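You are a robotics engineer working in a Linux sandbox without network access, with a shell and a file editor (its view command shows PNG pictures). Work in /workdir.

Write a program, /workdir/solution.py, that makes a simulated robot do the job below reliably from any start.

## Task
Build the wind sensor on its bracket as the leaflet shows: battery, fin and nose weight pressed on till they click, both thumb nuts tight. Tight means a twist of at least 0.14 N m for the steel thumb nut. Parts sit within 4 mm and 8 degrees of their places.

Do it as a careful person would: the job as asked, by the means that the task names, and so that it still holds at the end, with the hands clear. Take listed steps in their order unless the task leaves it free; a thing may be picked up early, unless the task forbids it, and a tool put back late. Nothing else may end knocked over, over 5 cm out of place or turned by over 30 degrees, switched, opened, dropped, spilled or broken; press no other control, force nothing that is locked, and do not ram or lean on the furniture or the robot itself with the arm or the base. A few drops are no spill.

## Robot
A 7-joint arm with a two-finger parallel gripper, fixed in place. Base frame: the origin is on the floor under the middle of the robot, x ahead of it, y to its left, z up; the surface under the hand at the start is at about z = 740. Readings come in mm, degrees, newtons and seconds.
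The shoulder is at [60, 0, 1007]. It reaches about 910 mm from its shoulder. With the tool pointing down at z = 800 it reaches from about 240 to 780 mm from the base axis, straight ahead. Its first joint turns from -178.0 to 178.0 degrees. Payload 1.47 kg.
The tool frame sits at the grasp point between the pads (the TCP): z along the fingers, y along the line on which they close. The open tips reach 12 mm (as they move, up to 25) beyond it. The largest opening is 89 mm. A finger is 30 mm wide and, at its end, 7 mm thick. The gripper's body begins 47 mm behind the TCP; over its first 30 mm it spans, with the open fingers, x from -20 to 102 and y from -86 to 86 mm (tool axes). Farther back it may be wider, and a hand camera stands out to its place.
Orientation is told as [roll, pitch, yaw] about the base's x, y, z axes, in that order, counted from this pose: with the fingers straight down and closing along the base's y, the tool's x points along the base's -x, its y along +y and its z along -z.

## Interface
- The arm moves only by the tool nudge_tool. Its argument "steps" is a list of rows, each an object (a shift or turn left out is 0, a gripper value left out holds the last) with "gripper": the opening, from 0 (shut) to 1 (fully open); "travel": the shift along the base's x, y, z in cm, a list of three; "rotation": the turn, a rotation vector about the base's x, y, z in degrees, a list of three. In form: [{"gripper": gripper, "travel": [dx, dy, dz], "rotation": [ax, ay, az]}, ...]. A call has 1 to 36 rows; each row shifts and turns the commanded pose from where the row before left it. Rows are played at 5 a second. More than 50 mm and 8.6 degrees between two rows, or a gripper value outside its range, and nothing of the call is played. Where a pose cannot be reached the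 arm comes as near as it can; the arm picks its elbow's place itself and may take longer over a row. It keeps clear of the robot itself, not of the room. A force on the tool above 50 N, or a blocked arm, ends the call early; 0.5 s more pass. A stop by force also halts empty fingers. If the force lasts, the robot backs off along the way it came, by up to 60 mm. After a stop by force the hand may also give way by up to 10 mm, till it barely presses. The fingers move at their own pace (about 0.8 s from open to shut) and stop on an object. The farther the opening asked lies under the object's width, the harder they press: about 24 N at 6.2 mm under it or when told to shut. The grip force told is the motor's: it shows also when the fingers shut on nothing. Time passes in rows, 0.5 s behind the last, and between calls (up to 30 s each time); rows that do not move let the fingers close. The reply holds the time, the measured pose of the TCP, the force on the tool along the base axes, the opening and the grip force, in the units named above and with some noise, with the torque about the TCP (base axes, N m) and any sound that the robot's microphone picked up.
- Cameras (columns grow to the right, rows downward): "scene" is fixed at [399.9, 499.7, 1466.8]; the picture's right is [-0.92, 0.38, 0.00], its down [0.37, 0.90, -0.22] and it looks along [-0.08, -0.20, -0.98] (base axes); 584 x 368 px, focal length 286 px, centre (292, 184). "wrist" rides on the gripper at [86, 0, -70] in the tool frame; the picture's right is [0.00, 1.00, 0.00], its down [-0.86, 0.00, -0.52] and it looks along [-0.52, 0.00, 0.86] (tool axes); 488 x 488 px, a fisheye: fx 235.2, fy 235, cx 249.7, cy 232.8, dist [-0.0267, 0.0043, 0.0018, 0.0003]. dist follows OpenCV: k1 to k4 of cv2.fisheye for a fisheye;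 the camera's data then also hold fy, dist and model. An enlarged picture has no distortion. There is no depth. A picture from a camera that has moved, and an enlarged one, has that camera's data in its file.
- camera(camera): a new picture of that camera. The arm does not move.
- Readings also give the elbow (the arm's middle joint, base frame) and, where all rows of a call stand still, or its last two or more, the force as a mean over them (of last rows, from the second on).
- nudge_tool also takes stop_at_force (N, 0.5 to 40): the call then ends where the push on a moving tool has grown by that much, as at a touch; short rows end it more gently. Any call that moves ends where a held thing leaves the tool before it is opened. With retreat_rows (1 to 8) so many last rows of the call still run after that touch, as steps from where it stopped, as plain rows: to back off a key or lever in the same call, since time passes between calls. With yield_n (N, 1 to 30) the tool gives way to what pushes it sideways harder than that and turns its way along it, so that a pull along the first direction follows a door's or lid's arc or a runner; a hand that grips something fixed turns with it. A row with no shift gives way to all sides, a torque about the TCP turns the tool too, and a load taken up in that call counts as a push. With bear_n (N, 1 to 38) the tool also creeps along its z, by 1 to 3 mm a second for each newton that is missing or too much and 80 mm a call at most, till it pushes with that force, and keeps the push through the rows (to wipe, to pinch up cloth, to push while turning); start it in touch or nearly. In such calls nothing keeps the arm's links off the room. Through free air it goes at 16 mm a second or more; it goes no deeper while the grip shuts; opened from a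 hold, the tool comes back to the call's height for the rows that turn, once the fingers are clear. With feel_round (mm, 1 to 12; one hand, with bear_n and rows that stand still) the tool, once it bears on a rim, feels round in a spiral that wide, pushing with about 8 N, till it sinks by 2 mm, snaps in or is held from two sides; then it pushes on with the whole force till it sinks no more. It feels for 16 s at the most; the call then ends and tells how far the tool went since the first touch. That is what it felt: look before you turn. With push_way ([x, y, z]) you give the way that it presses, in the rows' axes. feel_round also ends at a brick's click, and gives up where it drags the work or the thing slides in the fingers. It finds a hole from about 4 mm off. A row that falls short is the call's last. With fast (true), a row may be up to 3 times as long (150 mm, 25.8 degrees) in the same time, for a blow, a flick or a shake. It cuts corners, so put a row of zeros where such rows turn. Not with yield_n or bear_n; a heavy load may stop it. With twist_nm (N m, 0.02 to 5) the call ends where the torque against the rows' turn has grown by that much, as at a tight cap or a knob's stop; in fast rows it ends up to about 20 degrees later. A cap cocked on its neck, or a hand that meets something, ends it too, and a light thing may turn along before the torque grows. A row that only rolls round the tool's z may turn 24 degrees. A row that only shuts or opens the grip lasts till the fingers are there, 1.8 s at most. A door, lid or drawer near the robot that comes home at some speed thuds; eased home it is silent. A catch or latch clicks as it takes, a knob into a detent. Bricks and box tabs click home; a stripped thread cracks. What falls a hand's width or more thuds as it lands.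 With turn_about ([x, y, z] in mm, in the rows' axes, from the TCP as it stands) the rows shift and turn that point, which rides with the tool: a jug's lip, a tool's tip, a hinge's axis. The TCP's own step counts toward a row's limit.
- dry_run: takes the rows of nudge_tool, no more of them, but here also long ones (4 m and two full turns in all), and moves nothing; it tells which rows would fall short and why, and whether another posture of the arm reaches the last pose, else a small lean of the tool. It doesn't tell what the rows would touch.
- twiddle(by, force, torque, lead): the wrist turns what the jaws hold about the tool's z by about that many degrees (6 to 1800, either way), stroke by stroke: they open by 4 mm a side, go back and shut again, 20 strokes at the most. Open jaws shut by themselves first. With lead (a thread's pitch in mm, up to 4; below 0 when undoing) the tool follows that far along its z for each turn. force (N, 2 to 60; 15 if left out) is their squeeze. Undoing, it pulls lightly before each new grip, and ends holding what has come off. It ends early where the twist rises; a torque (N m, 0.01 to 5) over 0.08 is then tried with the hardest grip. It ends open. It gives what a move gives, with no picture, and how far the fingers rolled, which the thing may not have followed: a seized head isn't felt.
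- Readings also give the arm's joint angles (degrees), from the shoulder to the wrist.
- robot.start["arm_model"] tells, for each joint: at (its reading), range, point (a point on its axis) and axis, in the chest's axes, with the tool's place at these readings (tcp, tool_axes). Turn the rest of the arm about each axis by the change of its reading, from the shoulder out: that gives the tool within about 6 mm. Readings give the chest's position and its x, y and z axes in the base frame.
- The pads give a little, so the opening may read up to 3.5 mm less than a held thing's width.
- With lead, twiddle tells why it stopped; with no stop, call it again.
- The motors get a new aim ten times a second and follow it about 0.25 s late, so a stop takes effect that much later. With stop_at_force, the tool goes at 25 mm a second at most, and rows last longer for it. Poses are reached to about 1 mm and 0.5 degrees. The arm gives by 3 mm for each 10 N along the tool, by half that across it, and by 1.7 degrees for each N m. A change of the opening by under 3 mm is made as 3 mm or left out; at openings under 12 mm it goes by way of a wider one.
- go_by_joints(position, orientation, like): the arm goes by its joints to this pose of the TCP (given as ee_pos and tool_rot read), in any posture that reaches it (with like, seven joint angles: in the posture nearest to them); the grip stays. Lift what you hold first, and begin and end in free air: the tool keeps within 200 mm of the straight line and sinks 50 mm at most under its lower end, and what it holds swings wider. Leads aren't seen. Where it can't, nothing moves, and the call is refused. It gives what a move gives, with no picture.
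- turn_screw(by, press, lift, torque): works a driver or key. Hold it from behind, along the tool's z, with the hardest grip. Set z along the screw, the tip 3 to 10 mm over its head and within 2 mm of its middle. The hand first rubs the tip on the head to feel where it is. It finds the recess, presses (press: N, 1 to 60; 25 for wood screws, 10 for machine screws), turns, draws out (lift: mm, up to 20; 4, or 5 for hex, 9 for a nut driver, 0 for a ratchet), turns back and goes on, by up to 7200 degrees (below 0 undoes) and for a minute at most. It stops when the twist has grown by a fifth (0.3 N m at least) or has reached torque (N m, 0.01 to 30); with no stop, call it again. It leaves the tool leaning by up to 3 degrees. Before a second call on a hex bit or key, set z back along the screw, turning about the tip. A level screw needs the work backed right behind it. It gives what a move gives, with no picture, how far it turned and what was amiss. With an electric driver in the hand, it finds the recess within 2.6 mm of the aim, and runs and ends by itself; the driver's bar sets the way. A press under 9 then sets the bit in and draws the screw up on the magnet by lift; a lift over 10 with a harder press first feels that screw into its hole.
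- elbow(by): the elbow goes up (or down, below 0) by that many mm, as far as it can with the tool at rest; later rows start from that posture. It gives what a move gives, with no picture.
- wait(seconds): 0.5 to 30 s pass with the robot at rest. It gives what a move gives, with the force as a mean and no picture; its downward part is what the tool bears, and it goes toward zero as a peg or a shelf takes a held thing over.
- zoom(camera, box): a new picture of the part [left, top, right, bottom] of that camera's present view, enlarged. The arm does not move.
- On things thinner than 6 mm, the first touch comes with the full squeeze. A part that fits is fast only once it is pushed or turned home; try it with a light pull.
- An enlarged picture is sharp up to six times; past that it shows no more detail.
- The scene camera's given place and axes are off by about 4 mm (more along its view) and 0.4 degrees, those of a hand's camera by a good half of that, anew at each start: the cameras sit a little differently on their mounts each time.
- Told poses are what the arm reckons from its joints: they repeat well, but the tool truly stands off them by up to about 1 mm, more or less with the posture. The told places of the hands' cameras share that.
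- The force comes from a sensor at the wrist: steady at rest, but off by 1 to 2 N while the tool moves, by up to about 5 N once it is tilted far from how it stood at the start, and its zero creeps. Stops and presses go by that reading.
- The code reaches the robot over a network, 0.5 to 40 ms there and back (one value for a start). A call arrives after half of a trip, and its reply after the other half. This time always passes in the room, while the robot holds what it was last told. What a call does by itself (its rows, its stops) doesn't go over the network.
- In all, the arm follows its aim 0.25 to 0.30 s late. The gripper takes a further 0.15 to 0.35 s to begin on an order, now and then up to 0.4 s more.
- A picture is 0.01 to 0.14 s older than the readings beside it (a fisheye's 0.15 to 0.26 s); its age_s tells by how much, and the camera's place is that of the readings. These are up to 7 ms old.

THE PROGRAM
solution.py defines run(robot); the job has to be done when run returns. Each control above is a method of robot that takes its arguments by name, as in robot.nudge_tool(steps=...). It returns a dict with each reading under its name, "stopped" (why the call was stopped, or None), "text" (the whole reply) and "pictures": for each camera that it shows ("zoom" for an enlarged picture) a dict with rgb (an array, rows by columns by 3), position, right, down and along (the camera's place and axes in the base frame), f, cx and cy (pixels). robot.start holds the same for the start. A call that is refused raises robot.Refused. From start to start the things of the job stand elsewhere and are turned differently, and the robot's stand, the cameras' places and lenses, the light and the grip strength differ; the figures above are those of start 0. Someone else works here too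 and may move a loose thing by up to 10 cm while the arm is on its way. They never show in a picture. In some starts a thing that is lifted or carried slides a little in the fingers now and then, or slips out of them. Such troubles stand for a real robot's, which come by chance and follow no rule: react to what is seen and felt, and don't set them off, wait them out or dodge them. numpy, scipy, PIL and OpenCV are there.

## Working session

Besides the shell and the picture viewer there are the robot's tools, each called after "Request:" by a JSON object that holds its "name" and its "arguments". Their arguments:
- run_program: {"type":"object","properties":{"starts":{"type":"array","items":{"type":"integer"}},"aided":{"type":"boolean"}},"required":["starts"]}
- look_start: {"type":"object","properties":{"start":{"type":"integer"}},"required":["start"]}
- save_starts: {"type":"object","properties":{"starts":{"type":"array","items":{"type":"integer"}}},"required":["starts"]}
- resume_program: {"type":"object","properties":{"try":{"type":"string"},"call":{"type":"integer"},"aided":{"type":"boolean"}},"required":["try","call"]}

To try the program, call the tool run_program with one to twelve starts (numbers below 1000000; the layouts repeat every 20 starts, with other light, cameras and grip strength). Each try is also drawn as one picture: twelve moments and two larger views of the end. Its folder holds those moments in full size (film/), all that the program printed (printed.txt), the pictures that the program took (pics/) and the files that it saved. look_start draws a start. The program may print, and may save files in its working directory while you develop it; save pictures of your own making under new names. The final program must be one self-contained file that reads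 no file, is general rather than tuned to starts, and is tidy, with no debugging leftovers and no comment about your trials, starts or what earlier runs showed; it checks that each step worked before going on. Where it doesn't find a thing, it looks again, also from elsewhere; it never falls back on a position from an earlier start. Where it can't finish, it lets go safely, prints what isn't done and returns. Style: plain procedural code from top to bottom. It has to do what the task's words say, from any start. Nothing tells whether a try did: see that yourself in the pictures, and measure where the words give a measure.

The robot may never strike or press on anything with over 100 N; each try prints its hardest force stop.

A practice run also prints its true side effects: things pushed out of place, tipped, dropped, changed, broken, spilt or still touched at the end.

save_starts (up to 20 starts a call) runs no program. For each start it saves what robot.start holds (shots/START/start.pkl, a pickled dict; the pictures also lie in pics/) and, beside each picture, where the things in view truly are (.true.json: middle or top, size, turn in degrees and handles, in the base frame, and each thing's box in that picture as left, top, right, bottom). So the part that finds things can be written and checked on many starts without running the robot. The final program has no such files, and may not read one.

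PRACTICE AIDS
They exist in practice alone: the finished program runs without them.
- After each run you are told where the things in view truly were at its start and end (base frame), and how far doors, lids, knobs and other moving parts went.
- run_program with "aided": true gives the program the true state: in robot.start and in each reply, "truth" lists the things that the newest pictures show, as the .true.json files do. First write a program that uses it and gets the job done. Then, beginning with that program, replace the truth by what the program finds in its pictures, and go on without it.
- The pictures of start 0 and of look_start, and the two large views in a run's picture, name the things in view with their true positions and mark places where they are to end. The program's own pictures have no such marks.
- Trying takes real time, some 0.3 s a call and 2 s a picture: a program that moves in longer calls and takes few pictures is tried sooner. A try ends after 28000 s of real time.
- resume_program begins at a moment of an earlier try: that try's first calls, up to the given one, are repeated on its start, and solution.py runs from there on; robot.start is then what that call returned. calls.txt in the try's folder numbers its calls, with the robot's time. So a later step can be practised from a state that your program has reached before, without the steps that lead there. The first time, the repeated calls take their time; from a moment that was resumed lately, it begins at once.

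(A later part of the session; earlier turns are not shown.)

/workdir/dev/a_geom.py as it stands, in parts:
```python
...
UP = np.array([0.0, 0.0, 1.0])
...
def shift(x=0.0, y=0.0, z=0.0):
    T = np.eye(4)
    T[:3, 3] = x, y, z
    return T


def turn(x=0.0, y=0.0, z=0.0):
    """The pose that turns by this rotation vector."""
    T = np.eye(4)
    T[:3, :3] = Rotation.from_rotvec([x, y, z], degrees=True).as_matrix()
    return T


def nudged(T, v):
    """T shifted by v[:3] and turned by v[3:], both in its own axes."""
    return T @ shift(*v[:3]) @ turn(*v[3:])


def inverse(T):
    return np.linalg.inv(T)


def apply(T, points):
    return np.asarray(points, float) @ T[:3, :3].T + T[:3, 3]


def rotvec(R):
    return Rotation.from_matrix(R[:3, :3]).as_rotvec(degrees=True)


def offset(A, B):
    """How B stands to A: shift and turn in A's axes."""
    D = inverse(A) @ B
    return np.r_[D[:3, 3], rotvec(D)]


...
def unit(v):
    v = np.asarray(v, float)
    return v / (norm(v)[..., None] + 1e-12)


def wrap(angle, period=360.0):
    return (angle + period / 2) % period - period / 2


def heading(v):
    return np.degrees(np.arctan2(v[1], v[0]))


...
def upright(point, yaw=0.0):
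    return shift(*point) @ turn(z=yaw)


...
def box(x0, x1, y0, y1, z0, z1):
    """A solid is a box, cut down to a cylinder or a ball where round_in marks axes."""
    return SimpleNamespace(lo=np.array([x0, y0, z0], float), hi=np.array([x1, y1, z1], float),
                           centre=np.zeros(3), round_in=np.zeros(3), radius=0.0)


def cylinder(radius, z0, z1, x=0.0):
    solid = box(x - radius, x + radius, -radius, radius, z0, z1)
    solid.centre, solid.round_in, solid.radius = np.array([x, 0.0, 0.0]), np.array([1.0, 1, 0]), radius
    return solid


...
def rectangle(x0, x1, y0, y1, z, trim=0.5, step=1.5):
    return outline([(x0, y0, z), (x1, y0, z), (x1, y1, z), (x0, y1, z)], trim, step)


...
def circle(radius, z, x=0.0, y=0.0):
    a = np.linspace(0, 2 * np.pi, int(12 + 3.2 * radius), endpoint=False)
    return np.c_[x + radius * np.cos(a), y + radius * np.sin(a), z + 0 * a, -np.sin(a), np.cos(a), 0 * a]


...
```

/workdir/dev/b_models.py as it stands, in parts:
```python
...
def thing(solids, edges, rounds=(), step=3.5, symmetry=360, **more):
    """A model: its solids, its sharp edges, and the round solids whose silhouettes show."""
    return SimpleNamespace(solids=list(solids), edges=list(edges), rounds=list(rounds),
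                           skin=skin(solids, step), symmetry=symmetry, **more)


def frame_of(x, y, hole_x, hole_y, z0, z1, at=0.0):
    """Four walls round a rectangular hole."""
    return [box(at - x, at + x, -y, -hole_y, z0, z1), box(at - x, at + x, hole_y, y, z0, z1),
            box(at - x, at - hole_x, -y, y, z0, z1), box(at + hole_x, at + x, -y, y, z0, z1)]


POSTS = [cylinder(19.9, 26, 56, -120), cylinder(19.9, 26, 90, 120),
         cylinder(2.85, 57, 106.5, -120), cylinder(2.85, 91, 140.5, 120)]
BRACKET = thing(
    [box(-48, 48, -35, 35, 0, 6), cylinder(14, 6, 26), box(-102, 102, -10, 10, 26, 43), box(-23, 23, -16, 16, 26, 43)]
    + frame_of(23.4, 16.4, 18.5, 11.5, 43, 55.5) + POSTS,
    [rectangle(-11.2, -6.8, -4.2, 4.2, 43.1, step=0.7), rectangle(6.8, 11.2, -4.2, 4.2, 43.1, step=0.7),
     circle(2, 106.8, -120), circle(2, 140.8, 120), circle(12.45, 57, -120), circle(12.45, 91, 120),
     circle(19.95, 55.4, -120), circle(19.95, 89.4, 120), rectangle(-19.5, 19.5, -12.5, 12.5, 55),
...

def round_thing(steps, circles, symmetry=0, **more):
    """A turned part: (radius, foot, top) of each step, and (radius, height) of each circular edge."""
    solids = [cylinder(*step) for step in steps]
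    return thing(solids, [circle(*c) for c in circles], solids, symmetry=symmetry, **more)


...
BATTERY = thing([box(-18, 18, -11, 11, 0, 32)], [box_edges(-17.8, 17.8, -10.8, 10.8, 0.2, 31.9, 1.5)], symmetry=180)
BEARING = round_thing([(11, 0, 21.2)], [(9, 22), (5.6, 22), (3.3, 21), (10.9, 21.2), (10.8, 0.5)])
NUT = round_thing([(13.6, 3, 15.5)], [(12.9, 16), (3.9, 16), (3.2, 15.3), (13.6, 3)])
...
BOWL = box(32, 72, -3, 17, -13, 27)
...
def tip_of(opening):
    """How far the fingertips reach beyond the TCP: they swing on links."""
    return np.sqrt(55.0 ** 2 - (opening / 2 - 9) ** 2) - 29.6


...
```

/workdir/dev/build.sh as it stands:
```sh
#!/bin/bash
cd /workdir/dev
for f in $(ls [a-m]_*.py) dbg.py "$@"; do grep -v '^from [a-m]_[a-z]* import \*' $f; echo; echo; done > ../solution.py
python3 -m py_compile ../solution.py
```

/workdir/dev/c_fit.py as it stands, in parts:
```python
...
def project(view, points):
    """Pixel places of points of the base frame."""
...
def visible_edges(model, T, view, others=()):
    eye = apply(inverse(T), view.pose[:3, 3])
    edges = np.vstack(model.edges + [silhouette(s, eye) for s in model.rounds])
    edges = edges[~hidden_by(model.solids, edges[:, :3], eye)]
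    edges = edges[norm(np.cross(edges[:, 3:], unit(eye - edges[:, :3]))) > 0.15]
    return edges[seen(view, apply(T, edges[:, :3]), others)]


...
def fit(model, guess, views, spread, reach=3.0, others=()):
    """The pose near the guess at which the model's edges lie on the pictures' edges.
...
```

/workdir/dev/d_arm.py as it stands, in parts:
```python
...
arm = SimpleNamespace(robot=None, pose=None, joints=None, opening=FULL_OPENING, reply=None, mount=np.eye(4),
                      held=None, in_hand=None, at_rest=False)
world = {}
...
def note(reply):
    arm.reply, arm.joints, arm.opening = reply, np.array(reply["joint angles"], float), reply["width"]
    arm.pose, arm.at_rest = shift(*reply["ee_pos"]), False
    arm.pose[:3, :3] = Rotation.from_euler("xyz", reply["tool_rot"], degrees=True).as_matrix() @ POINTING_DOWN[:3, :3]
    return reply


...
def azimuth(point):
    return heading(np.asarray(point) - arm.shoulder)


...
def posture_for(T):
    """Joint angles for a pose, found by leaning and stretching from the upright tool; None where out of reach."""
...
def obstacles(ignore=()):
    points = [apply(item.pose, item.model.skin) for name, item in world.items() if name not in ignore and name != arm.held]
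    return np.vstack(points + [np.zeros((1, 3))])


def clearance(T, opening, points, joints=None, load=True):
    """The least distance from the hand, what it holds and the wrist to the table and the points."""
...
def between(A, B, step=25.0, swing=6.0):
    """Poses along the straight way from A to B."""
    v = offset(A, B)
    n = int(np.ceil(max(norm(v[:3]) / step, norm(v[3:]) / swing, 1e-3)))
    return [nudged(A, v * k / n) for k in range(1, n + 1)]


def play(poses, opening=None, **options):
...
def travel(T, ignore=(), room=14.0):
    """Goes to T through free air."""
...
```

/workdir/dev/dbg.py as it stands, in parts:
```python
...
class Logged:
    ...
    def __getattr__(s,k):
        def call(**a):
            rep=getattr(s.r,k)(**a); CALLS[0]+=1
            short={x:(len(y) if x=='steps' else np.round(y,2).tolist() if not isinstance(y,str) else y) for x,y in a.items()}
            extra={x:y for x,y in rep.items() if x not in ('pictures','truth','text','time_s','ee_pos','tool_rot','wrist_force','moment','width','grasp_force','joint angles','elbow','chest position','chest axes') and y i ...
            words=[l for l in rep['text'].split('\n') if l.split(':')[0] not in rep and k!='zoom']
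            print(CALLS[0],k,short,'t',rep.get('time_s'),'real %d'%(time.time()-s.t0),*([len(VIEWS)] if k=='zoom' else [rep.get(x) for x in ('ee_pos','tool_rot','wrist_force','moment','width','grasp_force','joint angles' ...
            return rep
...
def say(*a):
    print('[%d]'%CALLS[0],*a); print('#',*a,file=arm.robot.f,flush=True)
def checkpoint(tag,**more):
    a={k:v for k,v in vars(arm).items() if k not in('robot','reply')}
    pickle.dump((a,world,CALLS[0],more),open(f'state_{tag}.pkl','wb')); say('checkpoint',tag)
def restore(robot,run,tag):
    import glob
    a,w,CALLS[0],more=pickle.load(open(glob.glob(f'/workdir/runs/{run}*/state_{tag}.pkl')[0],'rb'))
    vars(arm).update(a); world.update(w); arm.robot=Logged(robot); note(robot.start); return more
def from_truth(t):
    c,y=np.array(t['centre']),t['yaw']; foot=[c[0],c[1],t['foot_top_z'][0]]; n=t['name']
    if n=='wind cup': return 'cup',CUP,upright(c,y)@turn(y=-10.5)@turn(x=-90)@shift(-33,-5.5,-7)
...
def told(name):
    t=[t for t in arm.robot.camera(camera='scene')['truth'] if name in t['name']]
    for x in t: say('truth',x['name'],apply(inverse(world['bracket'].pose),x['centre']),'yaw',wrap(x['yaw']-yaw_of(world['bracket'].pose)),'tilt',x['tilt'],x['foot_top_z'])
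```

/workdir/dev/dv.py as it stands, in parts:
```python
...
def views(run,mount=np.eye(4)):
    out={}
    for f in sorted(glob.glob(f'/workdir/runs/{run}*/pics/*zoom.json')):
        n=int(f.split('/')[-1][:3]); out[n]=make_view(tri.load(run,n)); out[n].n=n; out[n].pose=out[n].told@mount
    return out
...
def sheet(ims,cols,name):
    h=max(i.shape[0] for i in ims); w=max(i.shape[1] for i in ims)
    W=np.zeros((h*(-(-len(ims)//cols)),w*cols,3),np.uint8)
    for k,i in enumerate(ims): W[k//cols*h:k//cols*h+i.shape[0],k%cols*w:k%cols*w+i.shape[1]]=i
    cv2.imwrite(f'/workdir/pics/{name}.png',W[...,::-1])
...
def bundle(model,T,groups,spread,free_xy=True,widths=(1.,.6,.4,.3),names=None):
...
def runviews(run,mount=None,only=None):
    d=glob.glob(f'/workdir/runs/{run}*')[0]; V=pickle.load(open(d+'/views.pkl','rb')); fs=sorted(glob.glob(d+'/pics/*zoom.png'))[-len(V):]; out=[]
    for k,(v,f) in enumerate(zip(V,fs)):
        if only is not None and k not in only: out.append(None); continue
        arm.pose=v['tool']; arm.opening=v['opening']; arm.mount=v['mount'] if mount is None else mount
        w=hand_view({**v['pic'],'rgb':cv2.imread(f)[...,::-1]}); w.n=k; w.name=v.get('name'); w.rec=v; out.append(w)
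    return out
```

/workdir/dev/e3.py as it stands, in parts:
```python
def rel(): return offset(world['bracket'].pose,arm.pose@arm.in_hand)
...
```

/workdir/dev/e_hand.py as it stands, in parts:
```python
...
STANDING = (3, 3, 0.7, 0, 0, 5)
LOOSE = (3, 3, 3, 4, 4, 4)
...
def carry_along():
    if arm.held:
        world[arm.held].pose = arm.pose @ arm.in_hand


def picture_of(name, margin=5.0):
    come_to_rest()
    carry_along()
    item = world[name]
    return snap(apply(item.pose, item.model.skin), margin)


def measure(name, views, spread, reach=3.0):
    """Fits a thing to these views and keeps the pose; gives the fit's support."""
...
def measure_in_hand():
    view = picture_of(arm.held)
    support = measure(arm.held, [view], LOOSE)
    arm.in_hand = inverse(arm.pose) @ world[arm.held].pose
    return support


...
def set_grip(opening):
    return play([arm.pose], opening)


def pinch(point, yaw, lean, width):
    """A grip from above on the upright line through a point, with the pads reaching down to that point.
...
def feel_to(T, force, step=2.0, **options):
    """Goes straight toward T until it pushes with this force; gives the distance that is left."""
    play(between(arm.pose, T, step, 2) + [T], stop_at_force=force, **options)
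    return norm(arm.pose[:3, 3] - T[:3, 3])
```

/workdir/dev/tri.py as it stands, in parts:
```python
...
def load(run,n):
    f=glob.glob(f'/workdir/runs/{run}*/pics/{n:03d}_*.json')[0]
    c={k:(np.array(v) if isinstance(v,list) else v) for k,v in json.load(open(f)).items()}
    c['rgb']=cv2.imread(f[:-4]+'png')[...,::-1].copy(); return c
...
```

```bash
cd /workdir/dev; head -40 ../runs/009*/printed.txt; grep -v '^#' ../runs/009*/log.txt | sed -n '28,62p' | sed 's/{"joints allow[^]]*]//' | cut -c1-300
```

```text
[20] measure bracket [0, 1, 2, 3, 4, 5, 6, 7, 8, 9, 10, 11] [ 0.03 -0.77 -0.75  0.    0.    0.35] support 0.97
[20] checkpoint a
[24] measure battery [12] [0.38 0.05 0.59 0.   0.   0.58] support 0.99
[24] clear 4.818988217446763
[29] left 0.3866434193764142
[31] width 21.9
[34] measure battery [13] [ 0.92 -0.21 -0.85  0.16 -0.96  0.26] support 1.00
[34] in hand [ 0.95  0.01 -0.7   0.36 -0.86  0.44]
[38] measure battery [14] [-0.25  0.32 -3.91 -0.03 -0.06  0.31] support 1.00
[39] measure bracket [15] [0.53 0.42 0.19 0.   0.   0.  ] support 1.00
[43] [ 0.55 -0.53 58.59  0.04 -0.12  0.29]
[44] [ 0.56  0.17 50.79  0.04 -0.12  0.29] [-0.2, 0.2, 0.7]
[45] [ 0.56  0.17 50.59  0.04 -0.12 -0.21] [0.0, 0.2, 0.6]
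[46] [ 0.55  0.17 50.49 -0.06 -0.02 -0.2 ] [-0.2, 0.0, 0.7]
[47] [ 0.77  0.3  47.99 -0.06 -0.12 -0.3 ] [-2.7, -2.8, 9.4]
[48] [ 0.51  0.24 42.89  0.03 -0.32 -0.31] [-6.8, -5.5, 17.9]
[49] [ 0.52  0.31 42.59  0.03 -0.42 -0.31] [-10.4, -7.9, 25.4]
[51] measure battery [16] [-0.78 -0.11  0.65 -0.06  0.23  0.4 ] support 1.00
[55] measure battery [17] [-0.57 -0.24  0.71 -0.08  0.29 -0.77] support 1.00
[55] [-0.84 -0.04 43.94 -0.1   0.09 -0.67]
[56] truth sensor battery [-0.42 -0.5  58.57] yaw -0.5478382882442077 tilt 0 [782.0, 814.0]
[56] checkpoint b
[61] measure bearing 1 [18] [ 0.2   0.23  0.28  0.    0.   -0.  ] support 0.99
[61] clear 20.0269159301625
[64] left 0.27655988348345756
[65] width 21.9
[68] measure bearing 1 [19] [ 0.3  -0.24  0.41 -0.7  -0.35 -0.  ] support 0.97
[68] in hand [ 0.3  -0.51  0.65 -0.79 -0.39 -0.1 ]
[72] measure bearing 1 [20] [ 0.06 -0.02  0.19  0.16 -0.05  0.  ] support 0.98
[73] measure bracket [21] [-0.18  0.65  0.1   0.    0.    0.  ] support 1.00
[77] [-119.44    0.6   109.44   -0.18   -0.    152.86]
[78] [-120.35   -0.33   99.34    0.52    0.06  152.25] [0.4, 0.3, -0.5]
[79] [-120.3     0.02   47.44    0.15   -0.62  152.25] [-0.4, 1.1, 5.2]
[80] [-120.23    0.09   47.34    0.15   -0.62  152.25] [-2.4, -1.0, 10.4]
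[82] measure bearing 1 [22] [-0.32  0.59 -0.48  0.22  0.1   0.  ] support 0.96
[86] measure bearing 1 [23] [ 0.14 -0.37  0.3   0.35  0.27  0.  ] support 1.00
[86] [-120.18   -0.18   47.15   -0.15    0.26  152.25]
[87] truth bearing [-119.74   -0.71   57.47] yaw 151.45216171175582 tilt 0 [786.0, 808.0]
[87] truth bearing [-333.5   -95.54   11.47] yaw 169.45216171175582 tilt 0 [740.0, 762.0]
[87] checkpoint b1
28 nudge_tool {'steps': 3} t 31.1 real 29 [539.3, 228.5, 793.0] [-0.2, -0.1, 139.9] [0.0, 0.1, 0.3] [-0.01, -0.01, 0.01] 36.5 0.0 [24.9, 25.3, 0.5, 114.1, 0.0, 40.4, 65.5] {'mean force': [0.01, 0.09, 0.23], "joints allow a turn about the tool's z of": [150.0, -280.0]} 
29 nudge_tool {'steps': 5, 'stop_at_force': 6} t 32.6 real 30 [539.8, 229.3, 780.6] [0.3, 0.0, 139.4] [-0.1, 0.3, 0.2] [-0.05, -0.02, 0.02] 36.5 0.1 [25.4, 27.1, 0.2, 113.7, -0.4, 39.5, 66.4] } 
30 nudge_tool {'steps': 3} t 33.8 real 31 [539.7, 229.2, 780.7] [-0.2, -0.1, 139.4] [0.0, 0.1, 0.4] [0.0, 0.0, 0.01] 36.5 0.1 [25.1, 26.9, 0.4, 114.1, 0.0, 38.9, 66.0] {'mean force': [-0.05, 0.16, 0.33], "joints allow a turn about the tool's z of": [150.0, -280.0]} 
31 nudge_tool {'steps': 1} t 35.1 real 32 [539.8, 229.2, 780.8] [-0.2, -0.1, 139.4] [0.0, 0.3, 0.3] [-0.03, -0.02, 0.01] 21.9 24.0 [25.1, 26.8, 0.4, 114.1, 0.0, 38.9, 66.0] {'mean force': [-0.03, 0.17, 0.38], "joints allow a turn about the tool's z of": [150.0, -280.0]} 
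32 nudge_tool {'steps': 4} t 36.5 real 33 [539.9, 229.2, 821.8] [-0.2, -0.1, 139.4] [-0.1, 0.1, -0.3] [-0.02, -0.02, 0.0] 21.9 23.9 [25.1, 22.3, 0.4, 113.2, 0.1, 44.4, 66.0] } 
33 wait {'seconds': 0.6} t 37.6 real 34 [539.8, 229.2, 821.3] [-0.2, -0.1, 139.4] [-0.3, 0.1, -0.6] [-0.03, -0.05, 0.01] 21.9 23.9 [25.1, 22.3, 0.4, 113.2, 0.1, 44.4, 66.0] {'mean force': [-0.14, 0.12, -0.45]} 
34 zoom {'camera': 'wrist', 'box': [194, 223, 304, 333]} t None real 35 13 {'4.05 times; it has an f, cx and cy of its own': ''} 
35 go_by_joints {'position': [464.19, 239.6, 979.56], 'orientation': [0.0, -0.01, -132.6], 'like': [30.66, -0.4, -0.0, 115.3, -0.02, 65.08, -16.71]} t 40.3 real 38 [463.9, 239.8, 980.0] [-0.2, -0.1, -132.7] [0.1, 0.1, -0.3] [-0.01, 0.02, 0.01] 21.9 23.8 [25.3, -0.3, 5.3, 115.1, 0.2, 65.4, -16.8] {} 
36 go_by_joints {'position': [529.82, 347.5, 850.82], 'orientation': [-0.37, 0.82, -44.89], 'like': [36.21, 29.05, 0.01, 97.08, 0.95, 54.35, -99.42]} t 42.6 real 40 [530.2, 347.8, 850.4] [-0.4, 0.7, -44.8] [0.5, 0.2, -0.3] [-0.01, 0.06, 0.01] 21.9 24.1 [34.3, 29.2, 2.3, 97.0, -0.6, 54.3, -98.5] {} 
37 wait {'seconds': 0.6} t 43.8 real 41 [529.8, 347.9, 850.5] [-0.3, 0.8, -44.9] [-0.1, -0.1, -0.2] [0.02, -0.01, 0.01] 21.9 24.4 [34.3, 29.1, 2.3, 97.1, -0.5, 54.2, -98.4] {'mean force': [-0.04, 0.0, -0.23]} 
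38 zoom {'camera': 'wrist', 'box': [194, 223, 303, 332]} t None real 42 14 {'4.10 times; it has an f, cx and cy of its own': ''} 
39 zoom {'camera': 'wrist', 'box': [207, 199, 289, 281]} t None real 43 15 {'5.79 times; it has an f, cx and cy of its own': ''} 
40 nudge_tool {'steps': 3} t 45.0 real 44 [530.5, 346.6, 844.1] [-0.3, 0.8, -44.9] [0.2, 0.2, -0.3] [-0.02, 0.03, 0.01] 21.9 23.8 [34.2, 29.5, 2.3, 97.6, -0.6, 53.3, -98.5] {'mean force': [0.15, 0.25, -0.37], "joints allow a turn about the tool's z of": [300.0, -110.0]} 
41 nudge_tool {'steps': 3} t 46.2 real 45 [530.8, 347.2, 843.3] [-0.5, 1.2, -45.4] [-0.2, 0.2, -0.4] [-0.03, -0.02, 0.01] 21.9 23.6 [34.0, 29.9, 2.4, 97.0, -0.1, 53.7, -98.4] {'mean force': [-0.09, 0.15, -0.29], "joints allow a turn about the tool's z of": [300.0, -110.0]} 
42 nudge_tool {'steps': 3} t 47.4 real 46 [530.6, 347.2, 843.2] [-0.3, 0.8, -45.4] [0.0, 0.2, -0.3] [-0.02, 0.0, 0.01] 21.9 23.8 [34.3, 29.7, 2.3, 97.4, -0.5, 53.3, -98.0] {'mean force': [-0.05, 0.23, -0.4], "joints allow a turn about the tool's z of": [300.0, -110.0]} 
43 nudge_tool {'steps': 3} t 48.5 real 47 [530.5, 346.3, 843.0] [-0.3, 0.8, -44.9] [0.1, 0.1, -0.2] [-0.01, 0.03, 0.0] 21.9 23.7 [34.1, 29.6, 2.4, 97.7, -0.6, 53.2, -98.5] {'mean force': [-0.01, 0.14, -0.29], "joints allow a turn about the tool's z of": [300.0, -110.0]} 
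44 nudge_tool {'steps': 19, 'stop_at_force': 5} t 51.4 real 49 [531.0, 346.8, 835.2] [-0.3, 0.8, -44.9] [-0.2, 0.2, 0.7] [-0.01, -0.02, 0.0] 21.9 23.9 [34.0, 30.4, 2.5, 97.7, -0.7, 52.3, -98.5] {'stopped': "stopped in row 12: the force on the tool changed by as much as was asked; the commanded pose 
45 nudge_tool {'steps': 11, 'stop_at_force': 5} t 53.0 real 51 [531.0, 346.8, 835.0] [-0.3, 0.8, -45.4] [0.0, 0.2, 0.6] [-0.05, 0.02, 0.01] 21.9 23.7 [34.0, 30.4, 2.5, 97.8, -0.7, 52.3, -98.0] {'stopped': "stopped in row 5: the force on the tool changed by as much as was asked; the commanded pose no
46 nudge_tool {'steps': 11, 'stop_at_force': 5} t 54.4 real 53 [531.1, 346.8, 834.9] [-0.4, 0.9, -45.4] [-0.2, 0.0, 0.7] [-0.01, 0.0, 0.01] 21.9 23.9 [33.9, 30.5, 2.6, 97.6, -0.6, 52.4, -98.1] {'stopped': "stopped in row 5: the force on the tool changed by as much as was asked; the commanded pose no
47 nudge_tool {'steps': 8, 'bear_n': 10} t 56.6 real 55 [531.3, 346.8, 832.4] [-0.4, 0.8, -45.5] [-2.7, -2.8, 9.4] [-0.16, 0.11, 0.0] 21.9 24.1 [33.9, 30.8, 2.6, 97.7, -0.7, 52.0, -97.9] {'mean force': [-2.08, -2.34, 7.58], "joints allow a turn about the tool's z of": [300.0, -110.0]} 
48 nudge_tool {'steps': 8, 'bear_n': 18} t 58.8 real 57 [530.9, 347.0, 827.3] [-0.3, 0.6, -45.5] [-6.8, -5.5, 17.9] [-0.29, 0.07, -0.02] 21.9 24.1 [34.0, 31.2, 2.6, 98.0, -1.0, 51.2, -97.6] {'mean force': [-5.3, -4.61, 14.62], "joints allow a turn about the tool's z of": [300.0, -110.0], 'heard': 's
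49 nudge_tool {'steps': 8, 'bear_n': 26} t 60.9 real 59 [530.9, 347.1, 827.0] [-0.3, 0.5, -45.5] [-10.4, -7.9, 25.4] [-0.41, 0.13, -0.02] 21.9 23.6 [34.1, 31.3, 2.6, 97.9, -1.1, 51.2, -97.5] {'mean force': [-10.06, -7.91, 24.75], "joints allow a turn about the tool's z of": [300.0, -110.0]} 
50 wait {'seconds': 0.6} t 62.0 real 60 [530.9, 347.1, 827.0] [-0.3, 0.5, -45.5] [-10.4, -8.0, 25.6] [-0.4, 0.17, 0.0] 21.9 23.7 [34.0, 31.3, 2.6, 97.9, -1.1, 51.2, -97.5] {'mean force': [-10.34, -8.08, 25.53]} 
51 zoom {'camera': 'wrist', 'box': [196, 219, 303, 326]} t None real 61 16 {'4.21 times; it has an f, cx and cy of its own': ''} 
52 nudge_tool {'steps': 1} t 64.1 real 63 [530.8, 347.0, 827.1] [-0.4, 0.6, -45.5] [0.0, 0.4, 0.0] [-0.05, -0.01, 0.02] 35.9 0.0 [33.9, 31.1, 2.8, 98.1, -1.2, 51.2, -97.5] {'mean force': [0.01, 0.23, 0.07], "joints allow a turn about the tool's z of": [300.0, -110.0]} 
53 nudge_tool {'steps': 5} t 65.6 real 64 [530.8, 346.7, 855.6] [-0.5, 1.0, -45.5] [-0.1, 0.4, -0.1] [-0.05, -0.01, 0.01] 35.9 0.1 [33.2, 28.9, 3.4, 96.5, -0.9, 55.3, -97.8] } 
54 wait {'seconds': 0.6} t 66.7 real 65 [530.8, 346.7, 855.4] [-0.6, 1.0, -45.5] [0.1, 0.2, 0.0] [-0.03, 0.02, 0.01] 35.9 0.0 [33.2, 28.9, 3.4, 96.5, -0.9, 55.3, -97.8] {'mean force': [-0.05, 0.2, 0.02]} 
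55 zoom {'camera': 'wrist', 'box': [205, 200, 295, 291]} t None real 65 17 {'5.20 times; it has an f, cx and cy of its own': ''} 
56 camera {'camera': 'scene'} t None real 66 None None None None None None None {'taken': ''} 
57 nudge_tool {'steps': 1} t 67.7 real 66 [530.8, 346.7, 855.5] [-0.6, 1.0, -45.5] [0.0, 0.2, 0.0] [-0.03, 0.0, 0.01] 35.9 0.0 [33.2, 28.9, 3.4, 96.5, -0.9, 55.3, -97.8] {'mean force': [-0.05, 0.2, 0.02], "joints allow a turn about the tool's z of": [300.0, -110.0]} 
58 go_by_joints {'position': [423.94, 297.13, 979.56], 'orientation': [0.01, -0.02, -85.99], 'like': [39.22, -0.4, -0.0, 115.3, -0.02, 65.08, -54.76]} t 69.5 real 68 [423.6, 297.3, 980.0] [0.0, 0.0, -85.9] [-0.1, 0.1, 0.3] [-0.01, -0.01, 0.01] 35.9 0.1 [38.2, -0.4, 1.1, 115.3, 0.0, 65.2, -54.9] {} 
59 go_by_joints {'position': [509.98, 454.0, 823.86], 'orientation': [0.0, -0.0, -123.0], 'like': [45.25, 41.49, -0.0, 81.4, -0.02, 57.08, -11.71]} t 71.1 real 69 [510.3, 454.2, 824.3] [0.1, 0.0, -122.9] [-0.4, -0.4, -0.3] [0.03, -0.02, 0.0] 35.9 0.2 [45.3, 41.5, 0.0, 81.3, -0.1, 57.1, -11.8] {} 
60 wait {'seconds': 0.6} t 72.2 real 69 [510.1, 454.0, 824.0] [0.0, -0.1, -122.9] [-0.2, 0.5, 0.0] [-0.06, -0.02, 0.01] 35.9 0.0 [45.2, 41.6, 0.0, 81.3, -0.1, 57.2, -11.8] {'mean force': [-0.16, 0.35, 0.08]} 
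61 zoom {'camera': 'wrist', 'box': [221, 203, 278, 260]} t None real 70 18 {'7.74 times; it has an f, cx and cy of its own': ''} 
62 nudge_tool {'steps': 5} t 73.8 real 71 [509.9, 454.1, 790.4] [0.0, -0.1, -122.9] [-0.3, 0.2, 0.3] [-0.01, -0.06, 0.01] 35.9 0.0 [45.1, 44.4, 0.2, 82.3, -0.2, 53.4, -11.7] {'mean force': [-0.1, 0.28, 0.11], "joints allow a turn about the tool's z of": [210.0, -190.0]} 
```

```bash
cd /workdir/dev; cat > sv.py <<'E'
"sv.py run first last [names] : overlays of the world as known after each view"
from dv import *
import b_models as M
run=sys.argv[1]; ks=eval('list('+sys.argv[2]+')'); V=runviews(run,only=ks); allr=pickle.load(open(glob.glob(f'/workdir/runs/{run}*')[0]+'/views.pkl','rb'))
def model(n): return getattr(M,n.rstrip(' 123').upper().replace(' ','_'))
ims=[]
for k in ks:
    v=V[k]; W=dict(v.rec['world']); W.update(v.rec.get('after',{}))
    items={n:(model(n),T) for n,T in W.items() if model(n).edges}
    im=(255*(v.rgb/255)**.55).astype(np.uint8)
    if len(sys.argv)<4 or sys.argv[3]!='raw':
      for n,(m,T) in items.items():
        e=visible_edges(m,T,v,[(a.solids,b) for o,(a,b) in items.items() if o!=n])
        for u in project(v,apply(T,e[:,:3])): cv2.circle(im,tuple((u*16).astype(int)),12,(0,255,0),-1,cv2.LINE_AA,4)
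    cv2.putText(im,str(k),(3,14),0,.5,(255,0,255)); ims.append(im)
sheet(ims,min(4,len(ims)) if len(ims)<=16 else 5,'m1')
E
python3 sv.py 009 'range(12,28)'
```

```text
(no output)
```

View /workdir/pics/m1.png

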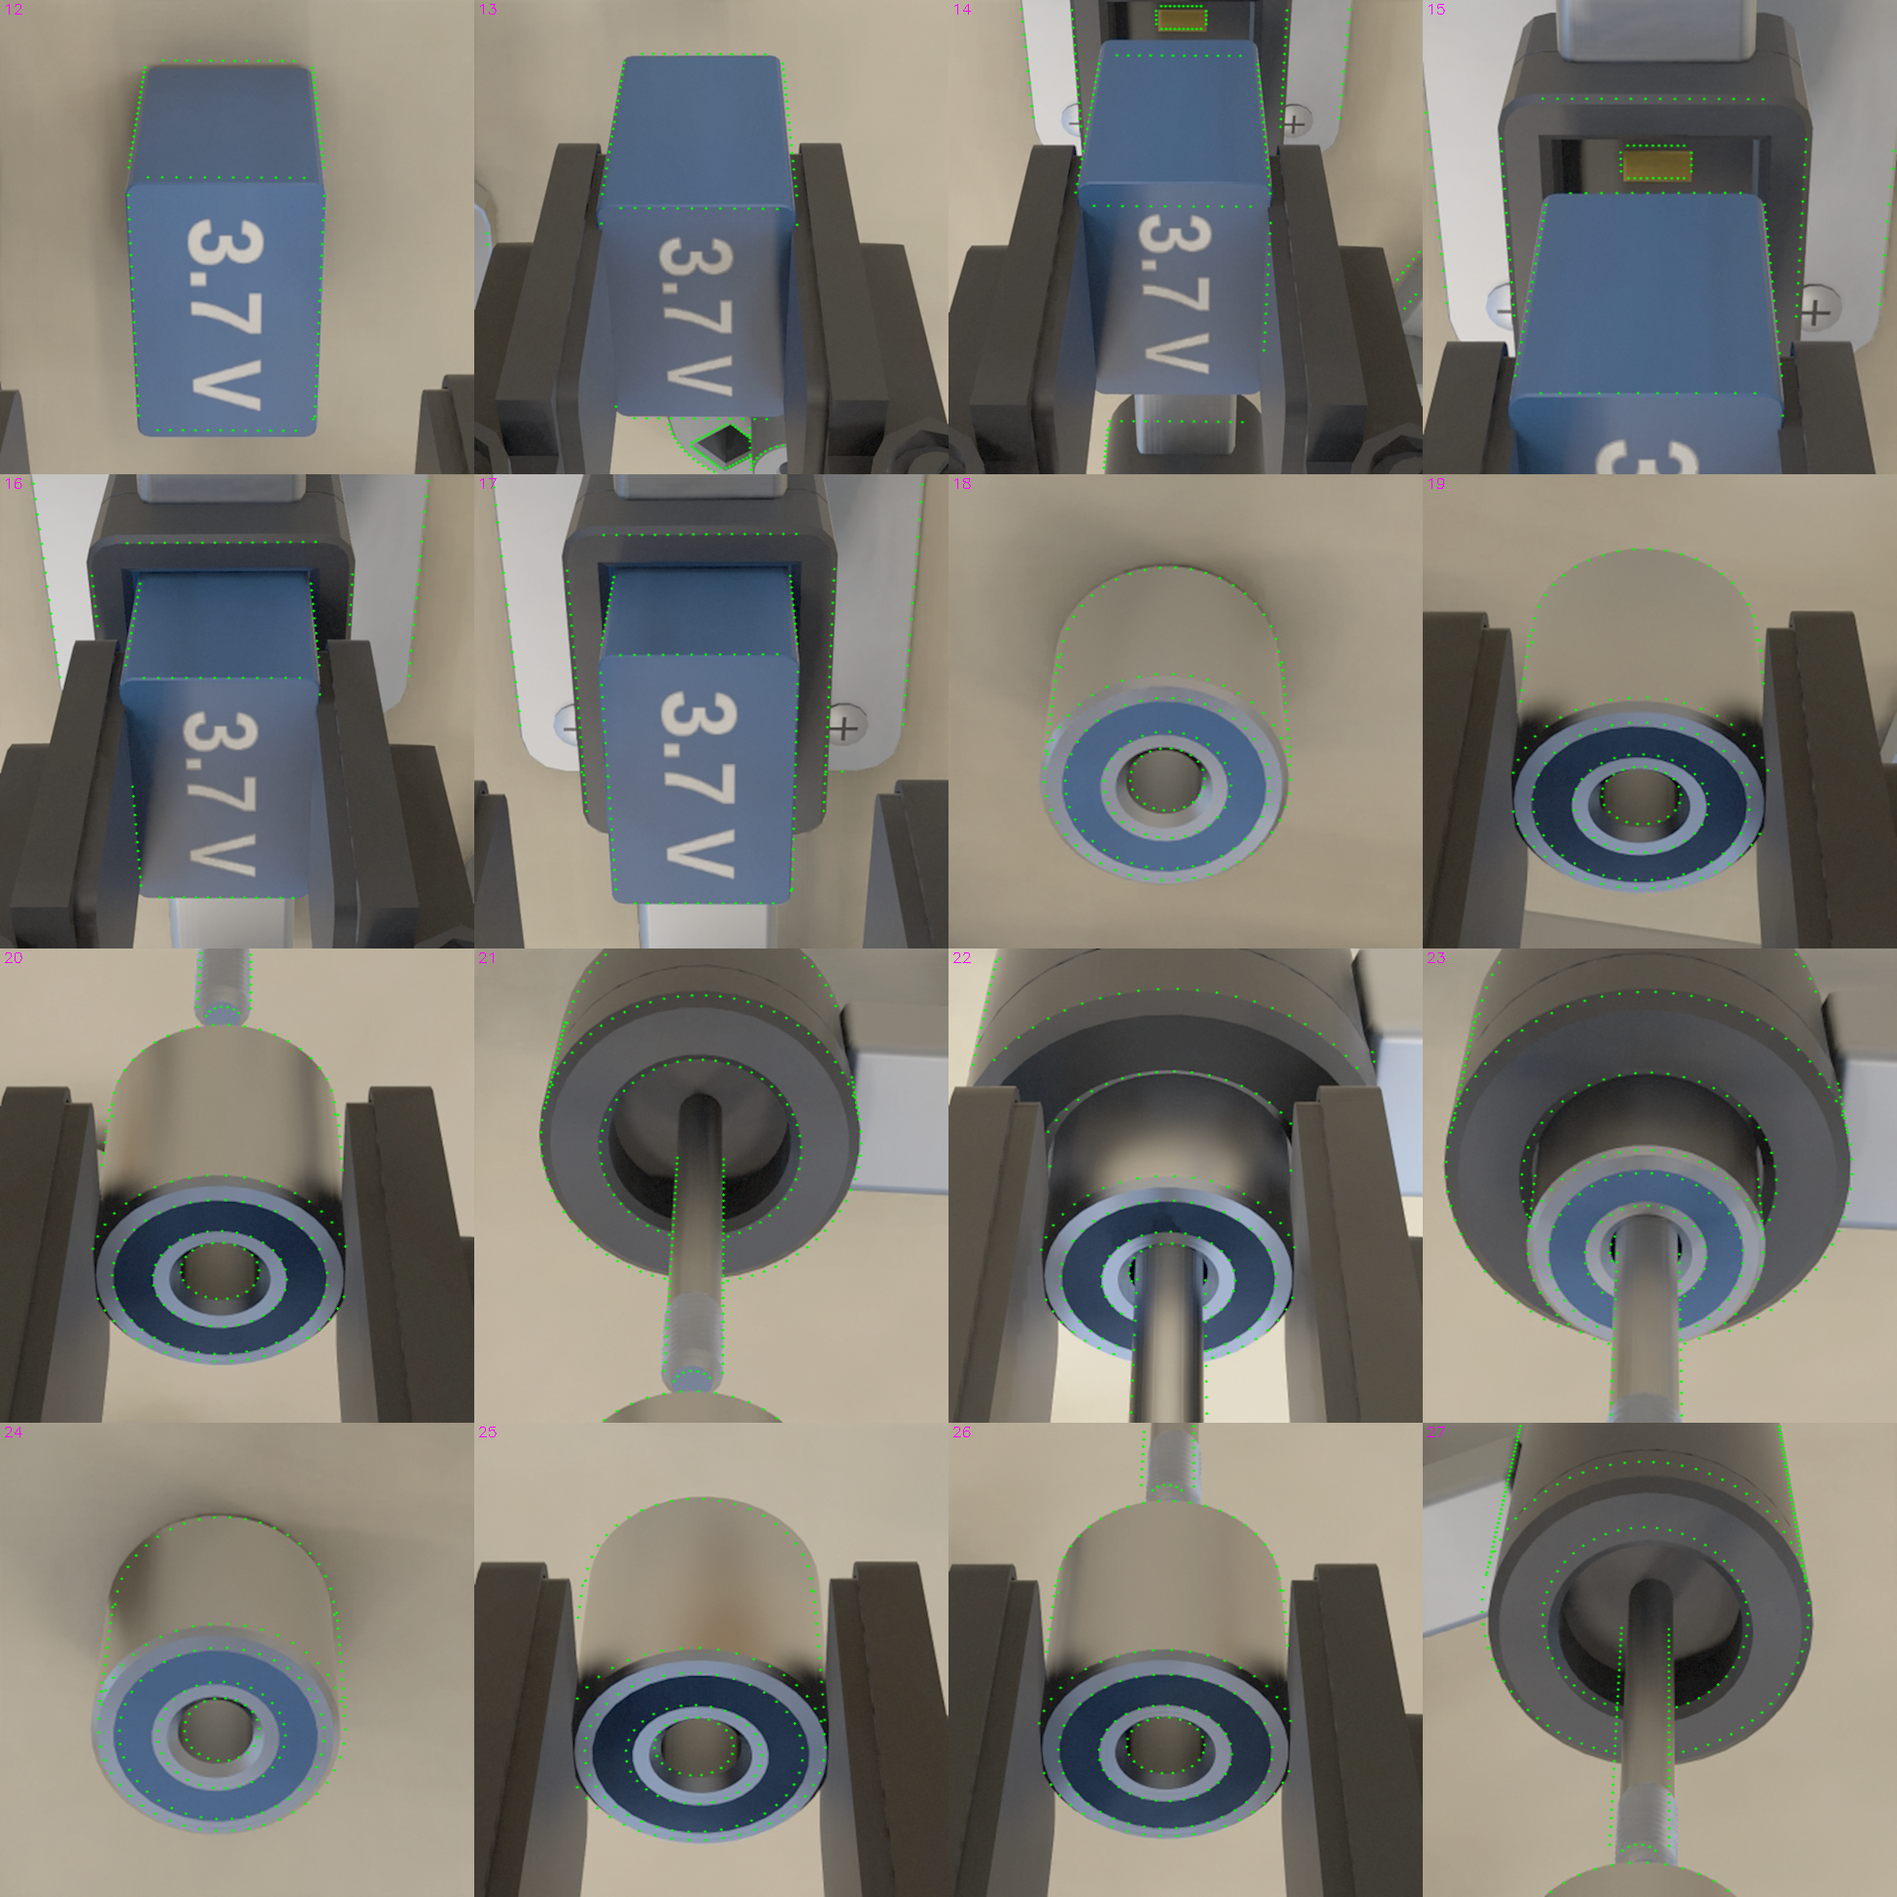

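```bash
cd /workdir/dev; sed -n '40,46p' ../runs/009*/calls.txt | cut -c1-420; grep -o "'stopped': .*" ../runs/009*/log.txt | head -2 | cut -c1-400; grep -o "'heard': .*" ../runs/009*/log.txt; ls ../runs/009*/
cat > t10.py <<'E'
from dv import *
V=runviews('009')
B=upright((530.5,347.7,740),-44.8); B,s=fit(BRACKET,B,V[:12],[3,3,1,0,0,1]); B[2,3]=740.3
bundle(BRACKET,B,[V[3*k:3*k+3] for k in range(4)]+[[V[k]] for k in (21,)],[.3,.3,.02,0,0,.05],free_xy=False,widths=(1.2,.8,.5,.3))
V8=runviews('008',nudged(np.eye(4),[1.71,-0.52,1.24,0.07,-0.05,-0.31]))
bundle(BEARING,upright((509.55,454.33,740.3)),[[V8[k]] for k in (1,4,7,9,11,13,15,18,20)],[.2,.2,.05,0,0,0],free_xy=False)
E
python3 t10.py
```

```text
40 45.0 s nudge_tool
41 46.2 s nudge_tool
42 47.4 s nudge_tool
43 48.5 s nudge_tool
44 51.4 s nudge_tool
45 53.0 s nudge_tool
46 54.4 s nudge_tool
'stopped': "stopped in row 12: the force on the tool changed by as much as was asked; the commanded pose now lies on the row's line, as far along as the tool got", "joints allow a turn about the tool's z of": [300.0, -110.0], 'stopped in row 12': "the force on the tool changed by as much as was asked; the commanded pose now lies on the row's line, as far along as the tool got"} 
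'stopped': "stopped in row 5: the force on the tool changed by as much as was asked; the commanded pose now lies on the row's line, as far along as the tool got", "joints allow a turn about the tool's z of": [300.0, -110.0], 'stopped in row 5': "the force on the tool changed by as much as was asked; the commanded pose now lies on the row's line, as far along as the tool got"} 
'heard': 'snap'} 
calls.txt
film
film.png
log.txt
pics
printed.txt
solution.py
state_a.pkl
state_b.pkl
state_b1.pkl
state_b2.pkl
state_hb.pkl
views.pkl
group 0 [-0.03 -0.05 -0.    0.    0.   -0.01]
group 3 [-0.05 -0.11 -0.    0.    0.    0.  ]
group 6 [ 0.18  0.04 -0.    0.    0.   -0.02]
group 9 [0.16 0.28 0.   0.   0.   0.01]
group 21 [ 0.34  0.75 -0.    0.    0.   -0.04]
0 edge lo [-11.11  -4.11  42.08] hi [-6.89  4.11 42.08] d [ 0.    0.   -1.02 -0.09 -0.09  0.  ] n 112 sup 1.00
1 edge lo [ 6.89 -4.12 42.05] hi [11.11  4.12 42.05] d [ 0.    0.   -1.05 -0.09 -0.08  0.  ] n 112 sup 1.00
2 circle c [-120.     -0.    105.71] r 1.99 d [ 0.    0.   -1.09 -0.01] n 90 sup 0.87
3 circle c [120.    -0.   139.79] r 1.99 d [ 0.    0.   -1.01 -0.01] n 72 sup 0.82
4 circle c [-119.99    0.     55.88] r 12.54 d [ 0.    0.   -1.12  0.09] n 237 sup 1.00
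5 circle c [120.01   0.    89.95] r 12.54 d [ 0.    0.   -1.05  0.09] n 188 sup 0.91
6 circle c [-119.99    0.     54.29] r 19.97 d [ 0.    0.   -1.11  0.02] n 361 sup 0.98
7 circle c [120.01   0.    88.31] r 19.98 d [ 0.    0.   -1.09  0.03] n 290 sup 0.94
8 edge lo [-19.5 -12.5  55. ] hi [19.5 12.5 55. ] d [0. 0. 0. 0. 0. 0.] n 0 sup 0.00
9 edge lo [-23.26 -16.28  54.51] hi [23.26 16.28 54.51] d [ 0.    0.   -0.89 -0.14 -0.12  0.  ] n 328 sup 1.00
10 edge lo [-47.62 -34.62   5.62] hi [47.62 34.62  5.62] d [ 0.    0.   -0.68 -0.28 -0.18  0.  ] n 100 sup 0.81
11 circle c [-120.      0.     25.92] r 19.98 d [ 0.    0.   -0.08  0.38] n 82 sup 0.94
12 circle c [120.     0.    25.92] r 20.03 d [ 0.    0.   -0.08  0.43] n 33 sup 0.97
13 round 26.0 56.0 c [-120.    0.    0.] r 19.93 n 133 sup 0.95
14 round 26.0 90.0 c [120.   0.   0.] r 19.95 n 189 sup 0.99
15 round 57.0 106.5 c [-120.    0.    0.] r 2.87 n 310 sup 0.91
16 round 91.0 140.5 c [120.   0.   0.] r 2.84 n 248 sup 0.90
group 1 [ 0.01  0.08 -0.    0.    0.    0.  ]
group 4 [-0.05 -0.13 -0.    0.    0.    0.  ]
group 7 [-0.15  0.1   0.    0.    0.    0.  ]
group 9 [0.08 0.21 0.02 0.   0.   0.  ]
group 11 [ 0.18 -0.21  0.01  0.    0.    0.  ]
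group 13 [-0.29  0.13 -0.02  0.    0.    0.  ]
group 15 [-0.1   0.12 -0.    0.    0.    0.  ]
group 18 [ 0.1  -0.03 -0.01  0.    0.    0.  ]
group 20 [ 0.11 -0.18  0.01  0.    0.    0.  ]
0 circle c [ 0.    0.   22.11] r 8.91 d [ 0.    0.    0.11 -0.09] n 360 sup 1.00
1 circle c [ 0.02  0.   22.11] r 5.59 d [ 0.    0.    0.11 -0.01] n 261 sup 1.00
2 circle c [ 0.    0.   21.04] r 3.34 d [0.   0.   0.04 0.04] n 198 sup 0.97
3 circle c [ 0.    0.   21.38] r 10.97 d [0.   0.   0.18 0.07] n 414 sup 0.99
4 circle c [0.   0.   0.47] r 11.02 d [ 0.    0.   -0.03  0.22] n 214 sup 0.87
5 round 0.0 21.2 c [0. 0. 0.] r 10.99 n 216 sup 0.94
```

```bash
cd /workdir/dev
python3 - <<'E'
s=open('b_models.py').read()
a=s.index('POSTS = '); b=s.index('def round_thing')
s=s[:a]+'''POSTS = [cylinder(19.95, 26, 55, -120), cylinder(19.95, 26, 89, 120),
         cylinder(2.87, 56, 105.5, -120), cylinder(2.87, 90, 139.5, 120)]
BRACKET = thing(
    [box(-48, 48, -35, 35, 0, 6), cylinder(14, 6, 26), box(-102, 102, -10, 10, 26, 42), box(-23, 23, -16, 16, 26, 42)]
    + frame_of(23.3, 16.3, 19.4, 12.4, 42, 55) + POSTS,
    [rectangle(-11.1, -6.9, -4.1, 4.1, 42.05, step=0.7), rectangle(6.9, 11.1, -4.1, 4.1, 42.05, step=0.7),
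     circle(2, 105.8, -120), circle(2, 139.8, 120), circle(12.54, 55.9, -120), circle(12.54, 89.9, 120),
     circle(19.97, 54.3, -120), circle(19.97, 88.3, 120), rectangle(-19.5, 19.5, -12.5, 12.5, 56),
     rectangle(-23.3, 23.3, -16.3, 16.3, 54.5, 4), rectangle(-47.7, 47.7, -34.7, 34.7, 5.7, 9, 3),
     circle(20, 26, -120), circle(20, 26, 120)], POSTS)


'''+s[b:]
s=s.replace("[(9, 22), (5.6, 22), (3.3, 21), (10.9, 21.2), (10.8, 0.5)]","[(8.92, 22.05), (5.6, 22.05), (3.33, 21), (10.97, 21.3), (11, 0.45)]")
open('b_models.py','w').write(s)
s=open('dbg.py').read()
s=s.replace("""short={x:(len(y) if x=='steps' else""","""short={x:((len(y),np.round(np.sum([r.get('travel',[0,0,0]) for r in y],0)*10,2).tolist(),np.round(np.sum([r.get('rotation',[0,0,0]) for r in y],0),2).tolist()) if x=='steps' else""")
s=s.replace("'chest axes') and y is not None}","'chest axes') and y is not None and x[:6] not in('joints','stoppe') and 'times' not in x}; extra.update({'stopped':rep['stopped'][:70]} if rep.get('stopped') else {})")
s=s.replace("vars(arm).update(a); world.update(w);","vars(arm).update(a); world.update(w)\n    for n,i in world.items(): i.model=globals()[n.rstrip(' 123').upper().replace(' ','_')]\n   ").replace("\n    arm.robot=Logged(robot); note(robot.start)","\n    arm.robot=Logged(robot); note(robot.start)")
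open('dbg.py','w').write(s)
E
grep -n -A5 "def restore" dbg.py
cat > e4.py <<'E'
def xpick(name,g,up=45,extra=14):
    item=world[name]; set_grip(min(88,g.width+extra))
    travel(item.pose@g.tool@shift(z=-up)); measure(name,[picture_of(name)],STANDING if name[:3]!='cup' else LOOSE)
    G=item.pose@g.tool; say('clear',clearance(G,arm.opening,obstacles([name]),posture_for(G)))
    play(between(arm.pose,G@shift(z=-25))); say('left',feel_to(G,6,4))
    set_grip(0); say('width',arm.opening)
    arm.held,arm.in_hand=name,inverse(arm.pose)@item.pose
    play(between(arm.pose,shift(z=40)@arm.pose,10)); measure_in_hand(); say('in hand',offset(inverse(g.tool),arm.in_hand))
def xopen(width,up=45):
    carry_along(); set_grip(width); arm.held=None; play(between(arm.pose,arm.pose@shift(z=-up),10))
def rim_grip(tilt,spin,lean,flip,aside):
    R=turn(y=spin)@turn(x=-tilt)@turn(x=-90)@turn(y=lean)@turn(z=flip)
    n=apply(turn(y=spin)@turn(x=-tilt),UP); width=20*(1+np.cos(np.radians(tilt)))
    M=BOWL.centre+10*(n-unit(n*[1,0,1]))
    return SimpleNamespace(tool=shift(*M)@R@shift(aside,0,10*np.sin(np.radians(tilt))+6-tip_of(width)),width=width,cost=0,key=(tilt,spin,lean,flip,aside))
SOCKETS=[turn(z=a)@shift(18.5,0,14) for a in (30,150,270)]
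def room(G,w,pts):
    J=posture_for(G)
    return -99 if J is None else clearance(G,w,pts,J)
def turn_hub(by,k):
    hub=world['hub']; best=None
    for y in (range(0,360,30) if k==0 else (0,180)):
      for j in range(max(k,1)):
        G=hub.pose@pinch((0,0,17),y,0,18).tool if k==0 else world['cup %d'%(j+1)].pose@pinch((9,0,3),y,0,12).tool
        R=hub.pose@turn(z=by)@inverse(hub.pose); a,b=posture_for(G),posture_for(R@G)
        if a is not None and b is not None and abs(a[6]-b[6]-by)<40 and (best is None or abs(a[6])+abs(b[6])-50*j<best[0]): best=(abs(a[6])+abs(b[6])-50*j,G,j)
    G=best[1]; set_grip(30 if k==0 else 22); travel(G@shift(z=-40)); name='hub' if k==0 else 'cup %d'%(best[2]+1)
    G=inverse(world[name].pose)@G; measure(name,[picture_of(name)],LOOSE); G=world[name].pose@G
    say('left',feel_to(G,6,4)); set_grip(0); say(arm.reply['wrist_force'])
    if k: play([arm.pose]*6,bear_n=6); say('pressed',offset(G,arm.pose))
    n=int(abs(by)/6)+1; G=arm.pose
    play([hub.pose@turn(z=by*i/n)@inverse(hub.pose)@G for i in range(1,n+1)]); say(arm.reply['wrist_force'],arm.reply['moment'])
    R=hub.pose@turn(z=by)@inverse(hub.pose)
    for m in ['hub']+['cup %d'%(j+1) for j in range(k)]: world[m].pose=R@world[m].pose
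    xopen(30 if k==0 else 22); measure('hub',[picture_of('hub')],(1,1,1,1,1,5))
def run(robot):
    restore(robot,'009','hb'); br=world['bracket']; br.pose=upright((530.3,347.3,740.3),-44.5); hub=world['hub']; hub.pose=br.pose@shift(-120,0,68)
    rng=np.random.default_rng(0); travel(shift(z=30)@arm.pose); P0=arm.pose; aim=np.zeros(6)
    for i in range(14):
        d=rng.normal(size=6)*[2,2,2,.7,.7,.7]*(i%7<5); aim+=d
        note(arm.robot.nudge_tool(steps=[{'travel':(d[:3]/10).tolist(),'rotation':d[3:].tolist()},{},{}]))
        say(d,np.r_[arm.pose[:3,3]-P0[:3,3],rotvec(arm.pose@inverse(P0))]-aim)
    for k in range(3):
        name='cup %d'%(k+1); item=world[name]; pts=obstacles([name]); mounted=['hub']+['cup %d'%(j+1) for j in range(k)]
        still=obstacles([name]+mounted); rotor=np.vstack([apply(world[m].pose,world[m].model.skin) for m in mounted]); out=[]
        for tilt,lean,flip,aside in itertools.product((20,),(-15,0,15,30),(0,180),(0,)):
            g=rim_grip(tilt,0,lean,flip,aside); a=room(item.pose@g.tool,54,pts); G=hub.pose@SOCKETS[k]@g.tool; b=clearance(G,52,rotor)
            if min(a,b)<2: say(g.key,a,b); continue
            for by in range(-180,180,15):
                G=hub.pose@turn(z=by)@SOCKETS[k]@g.tool; c=room(G,52,still)
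                if c>3: out.append((-min(a,8)-min(b,8)-min(c,15)+abs(wrap(heading(G[:3,2])-azimuth(G[:3,3])))/10+abs(posture_for(G)[6])/50,by,g,a,b,c))
        out.sort(key=lambda o:o[0]); say([(o[1],o[2].key,np.round(o[3:],1).tolist()) for o in out[:8]],len(out))
        if not out: break
        _,by,g=out[0][:3]; turn_hub(by,k); checkpoint('t%d'%k)
        xpick(name,g)
        seat=lambda:hub.pose@SOCKETS[k]
        travel(shift(z=11+15)@seat()@inverse(arm.in_hand)); measure_in_hand(); v=picture_of('hub'); measure('hub',[v],(1.5,1.5,1.5,.5,.5,4))
        goal=seat()@inverse(arm.in_hand); play(between(arm.pose,shift(z=14)@goal)); rel=lambda:offset(seat(),arm.pose@arm.in_hand); say(rel())
        measure_in_hand(); say(rel())
        feel_to(shift(z=-1)@goal,3,1); say(rel(),arm.reply['wrist_force']); measure_in_hand(); say(rel())
        xopen(52,40); measure(name,[picture_of(name)],LOOSE); say(offset(seat(),item.pose)); told('cup'); checkpoint('c%d'%k)
E
./build.sh e4.py
```

```text
24:def restore(robot,run,tag):
25-    import glob
26-    a,w,CALLS[0],more=pickle.load(open(glob.glob(f'/workdir/runs/{run}*/state_{tag}.pkl')[0],'rb'))
27-    vars(arm).update(a); world.update(w)
28-    for n,i in world.items(): i.model=globals()[n.rstrip(' 123').upper().replace(' ','_')]
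29-    arm.robot=Logged(robot); note(robot.start); return more
```

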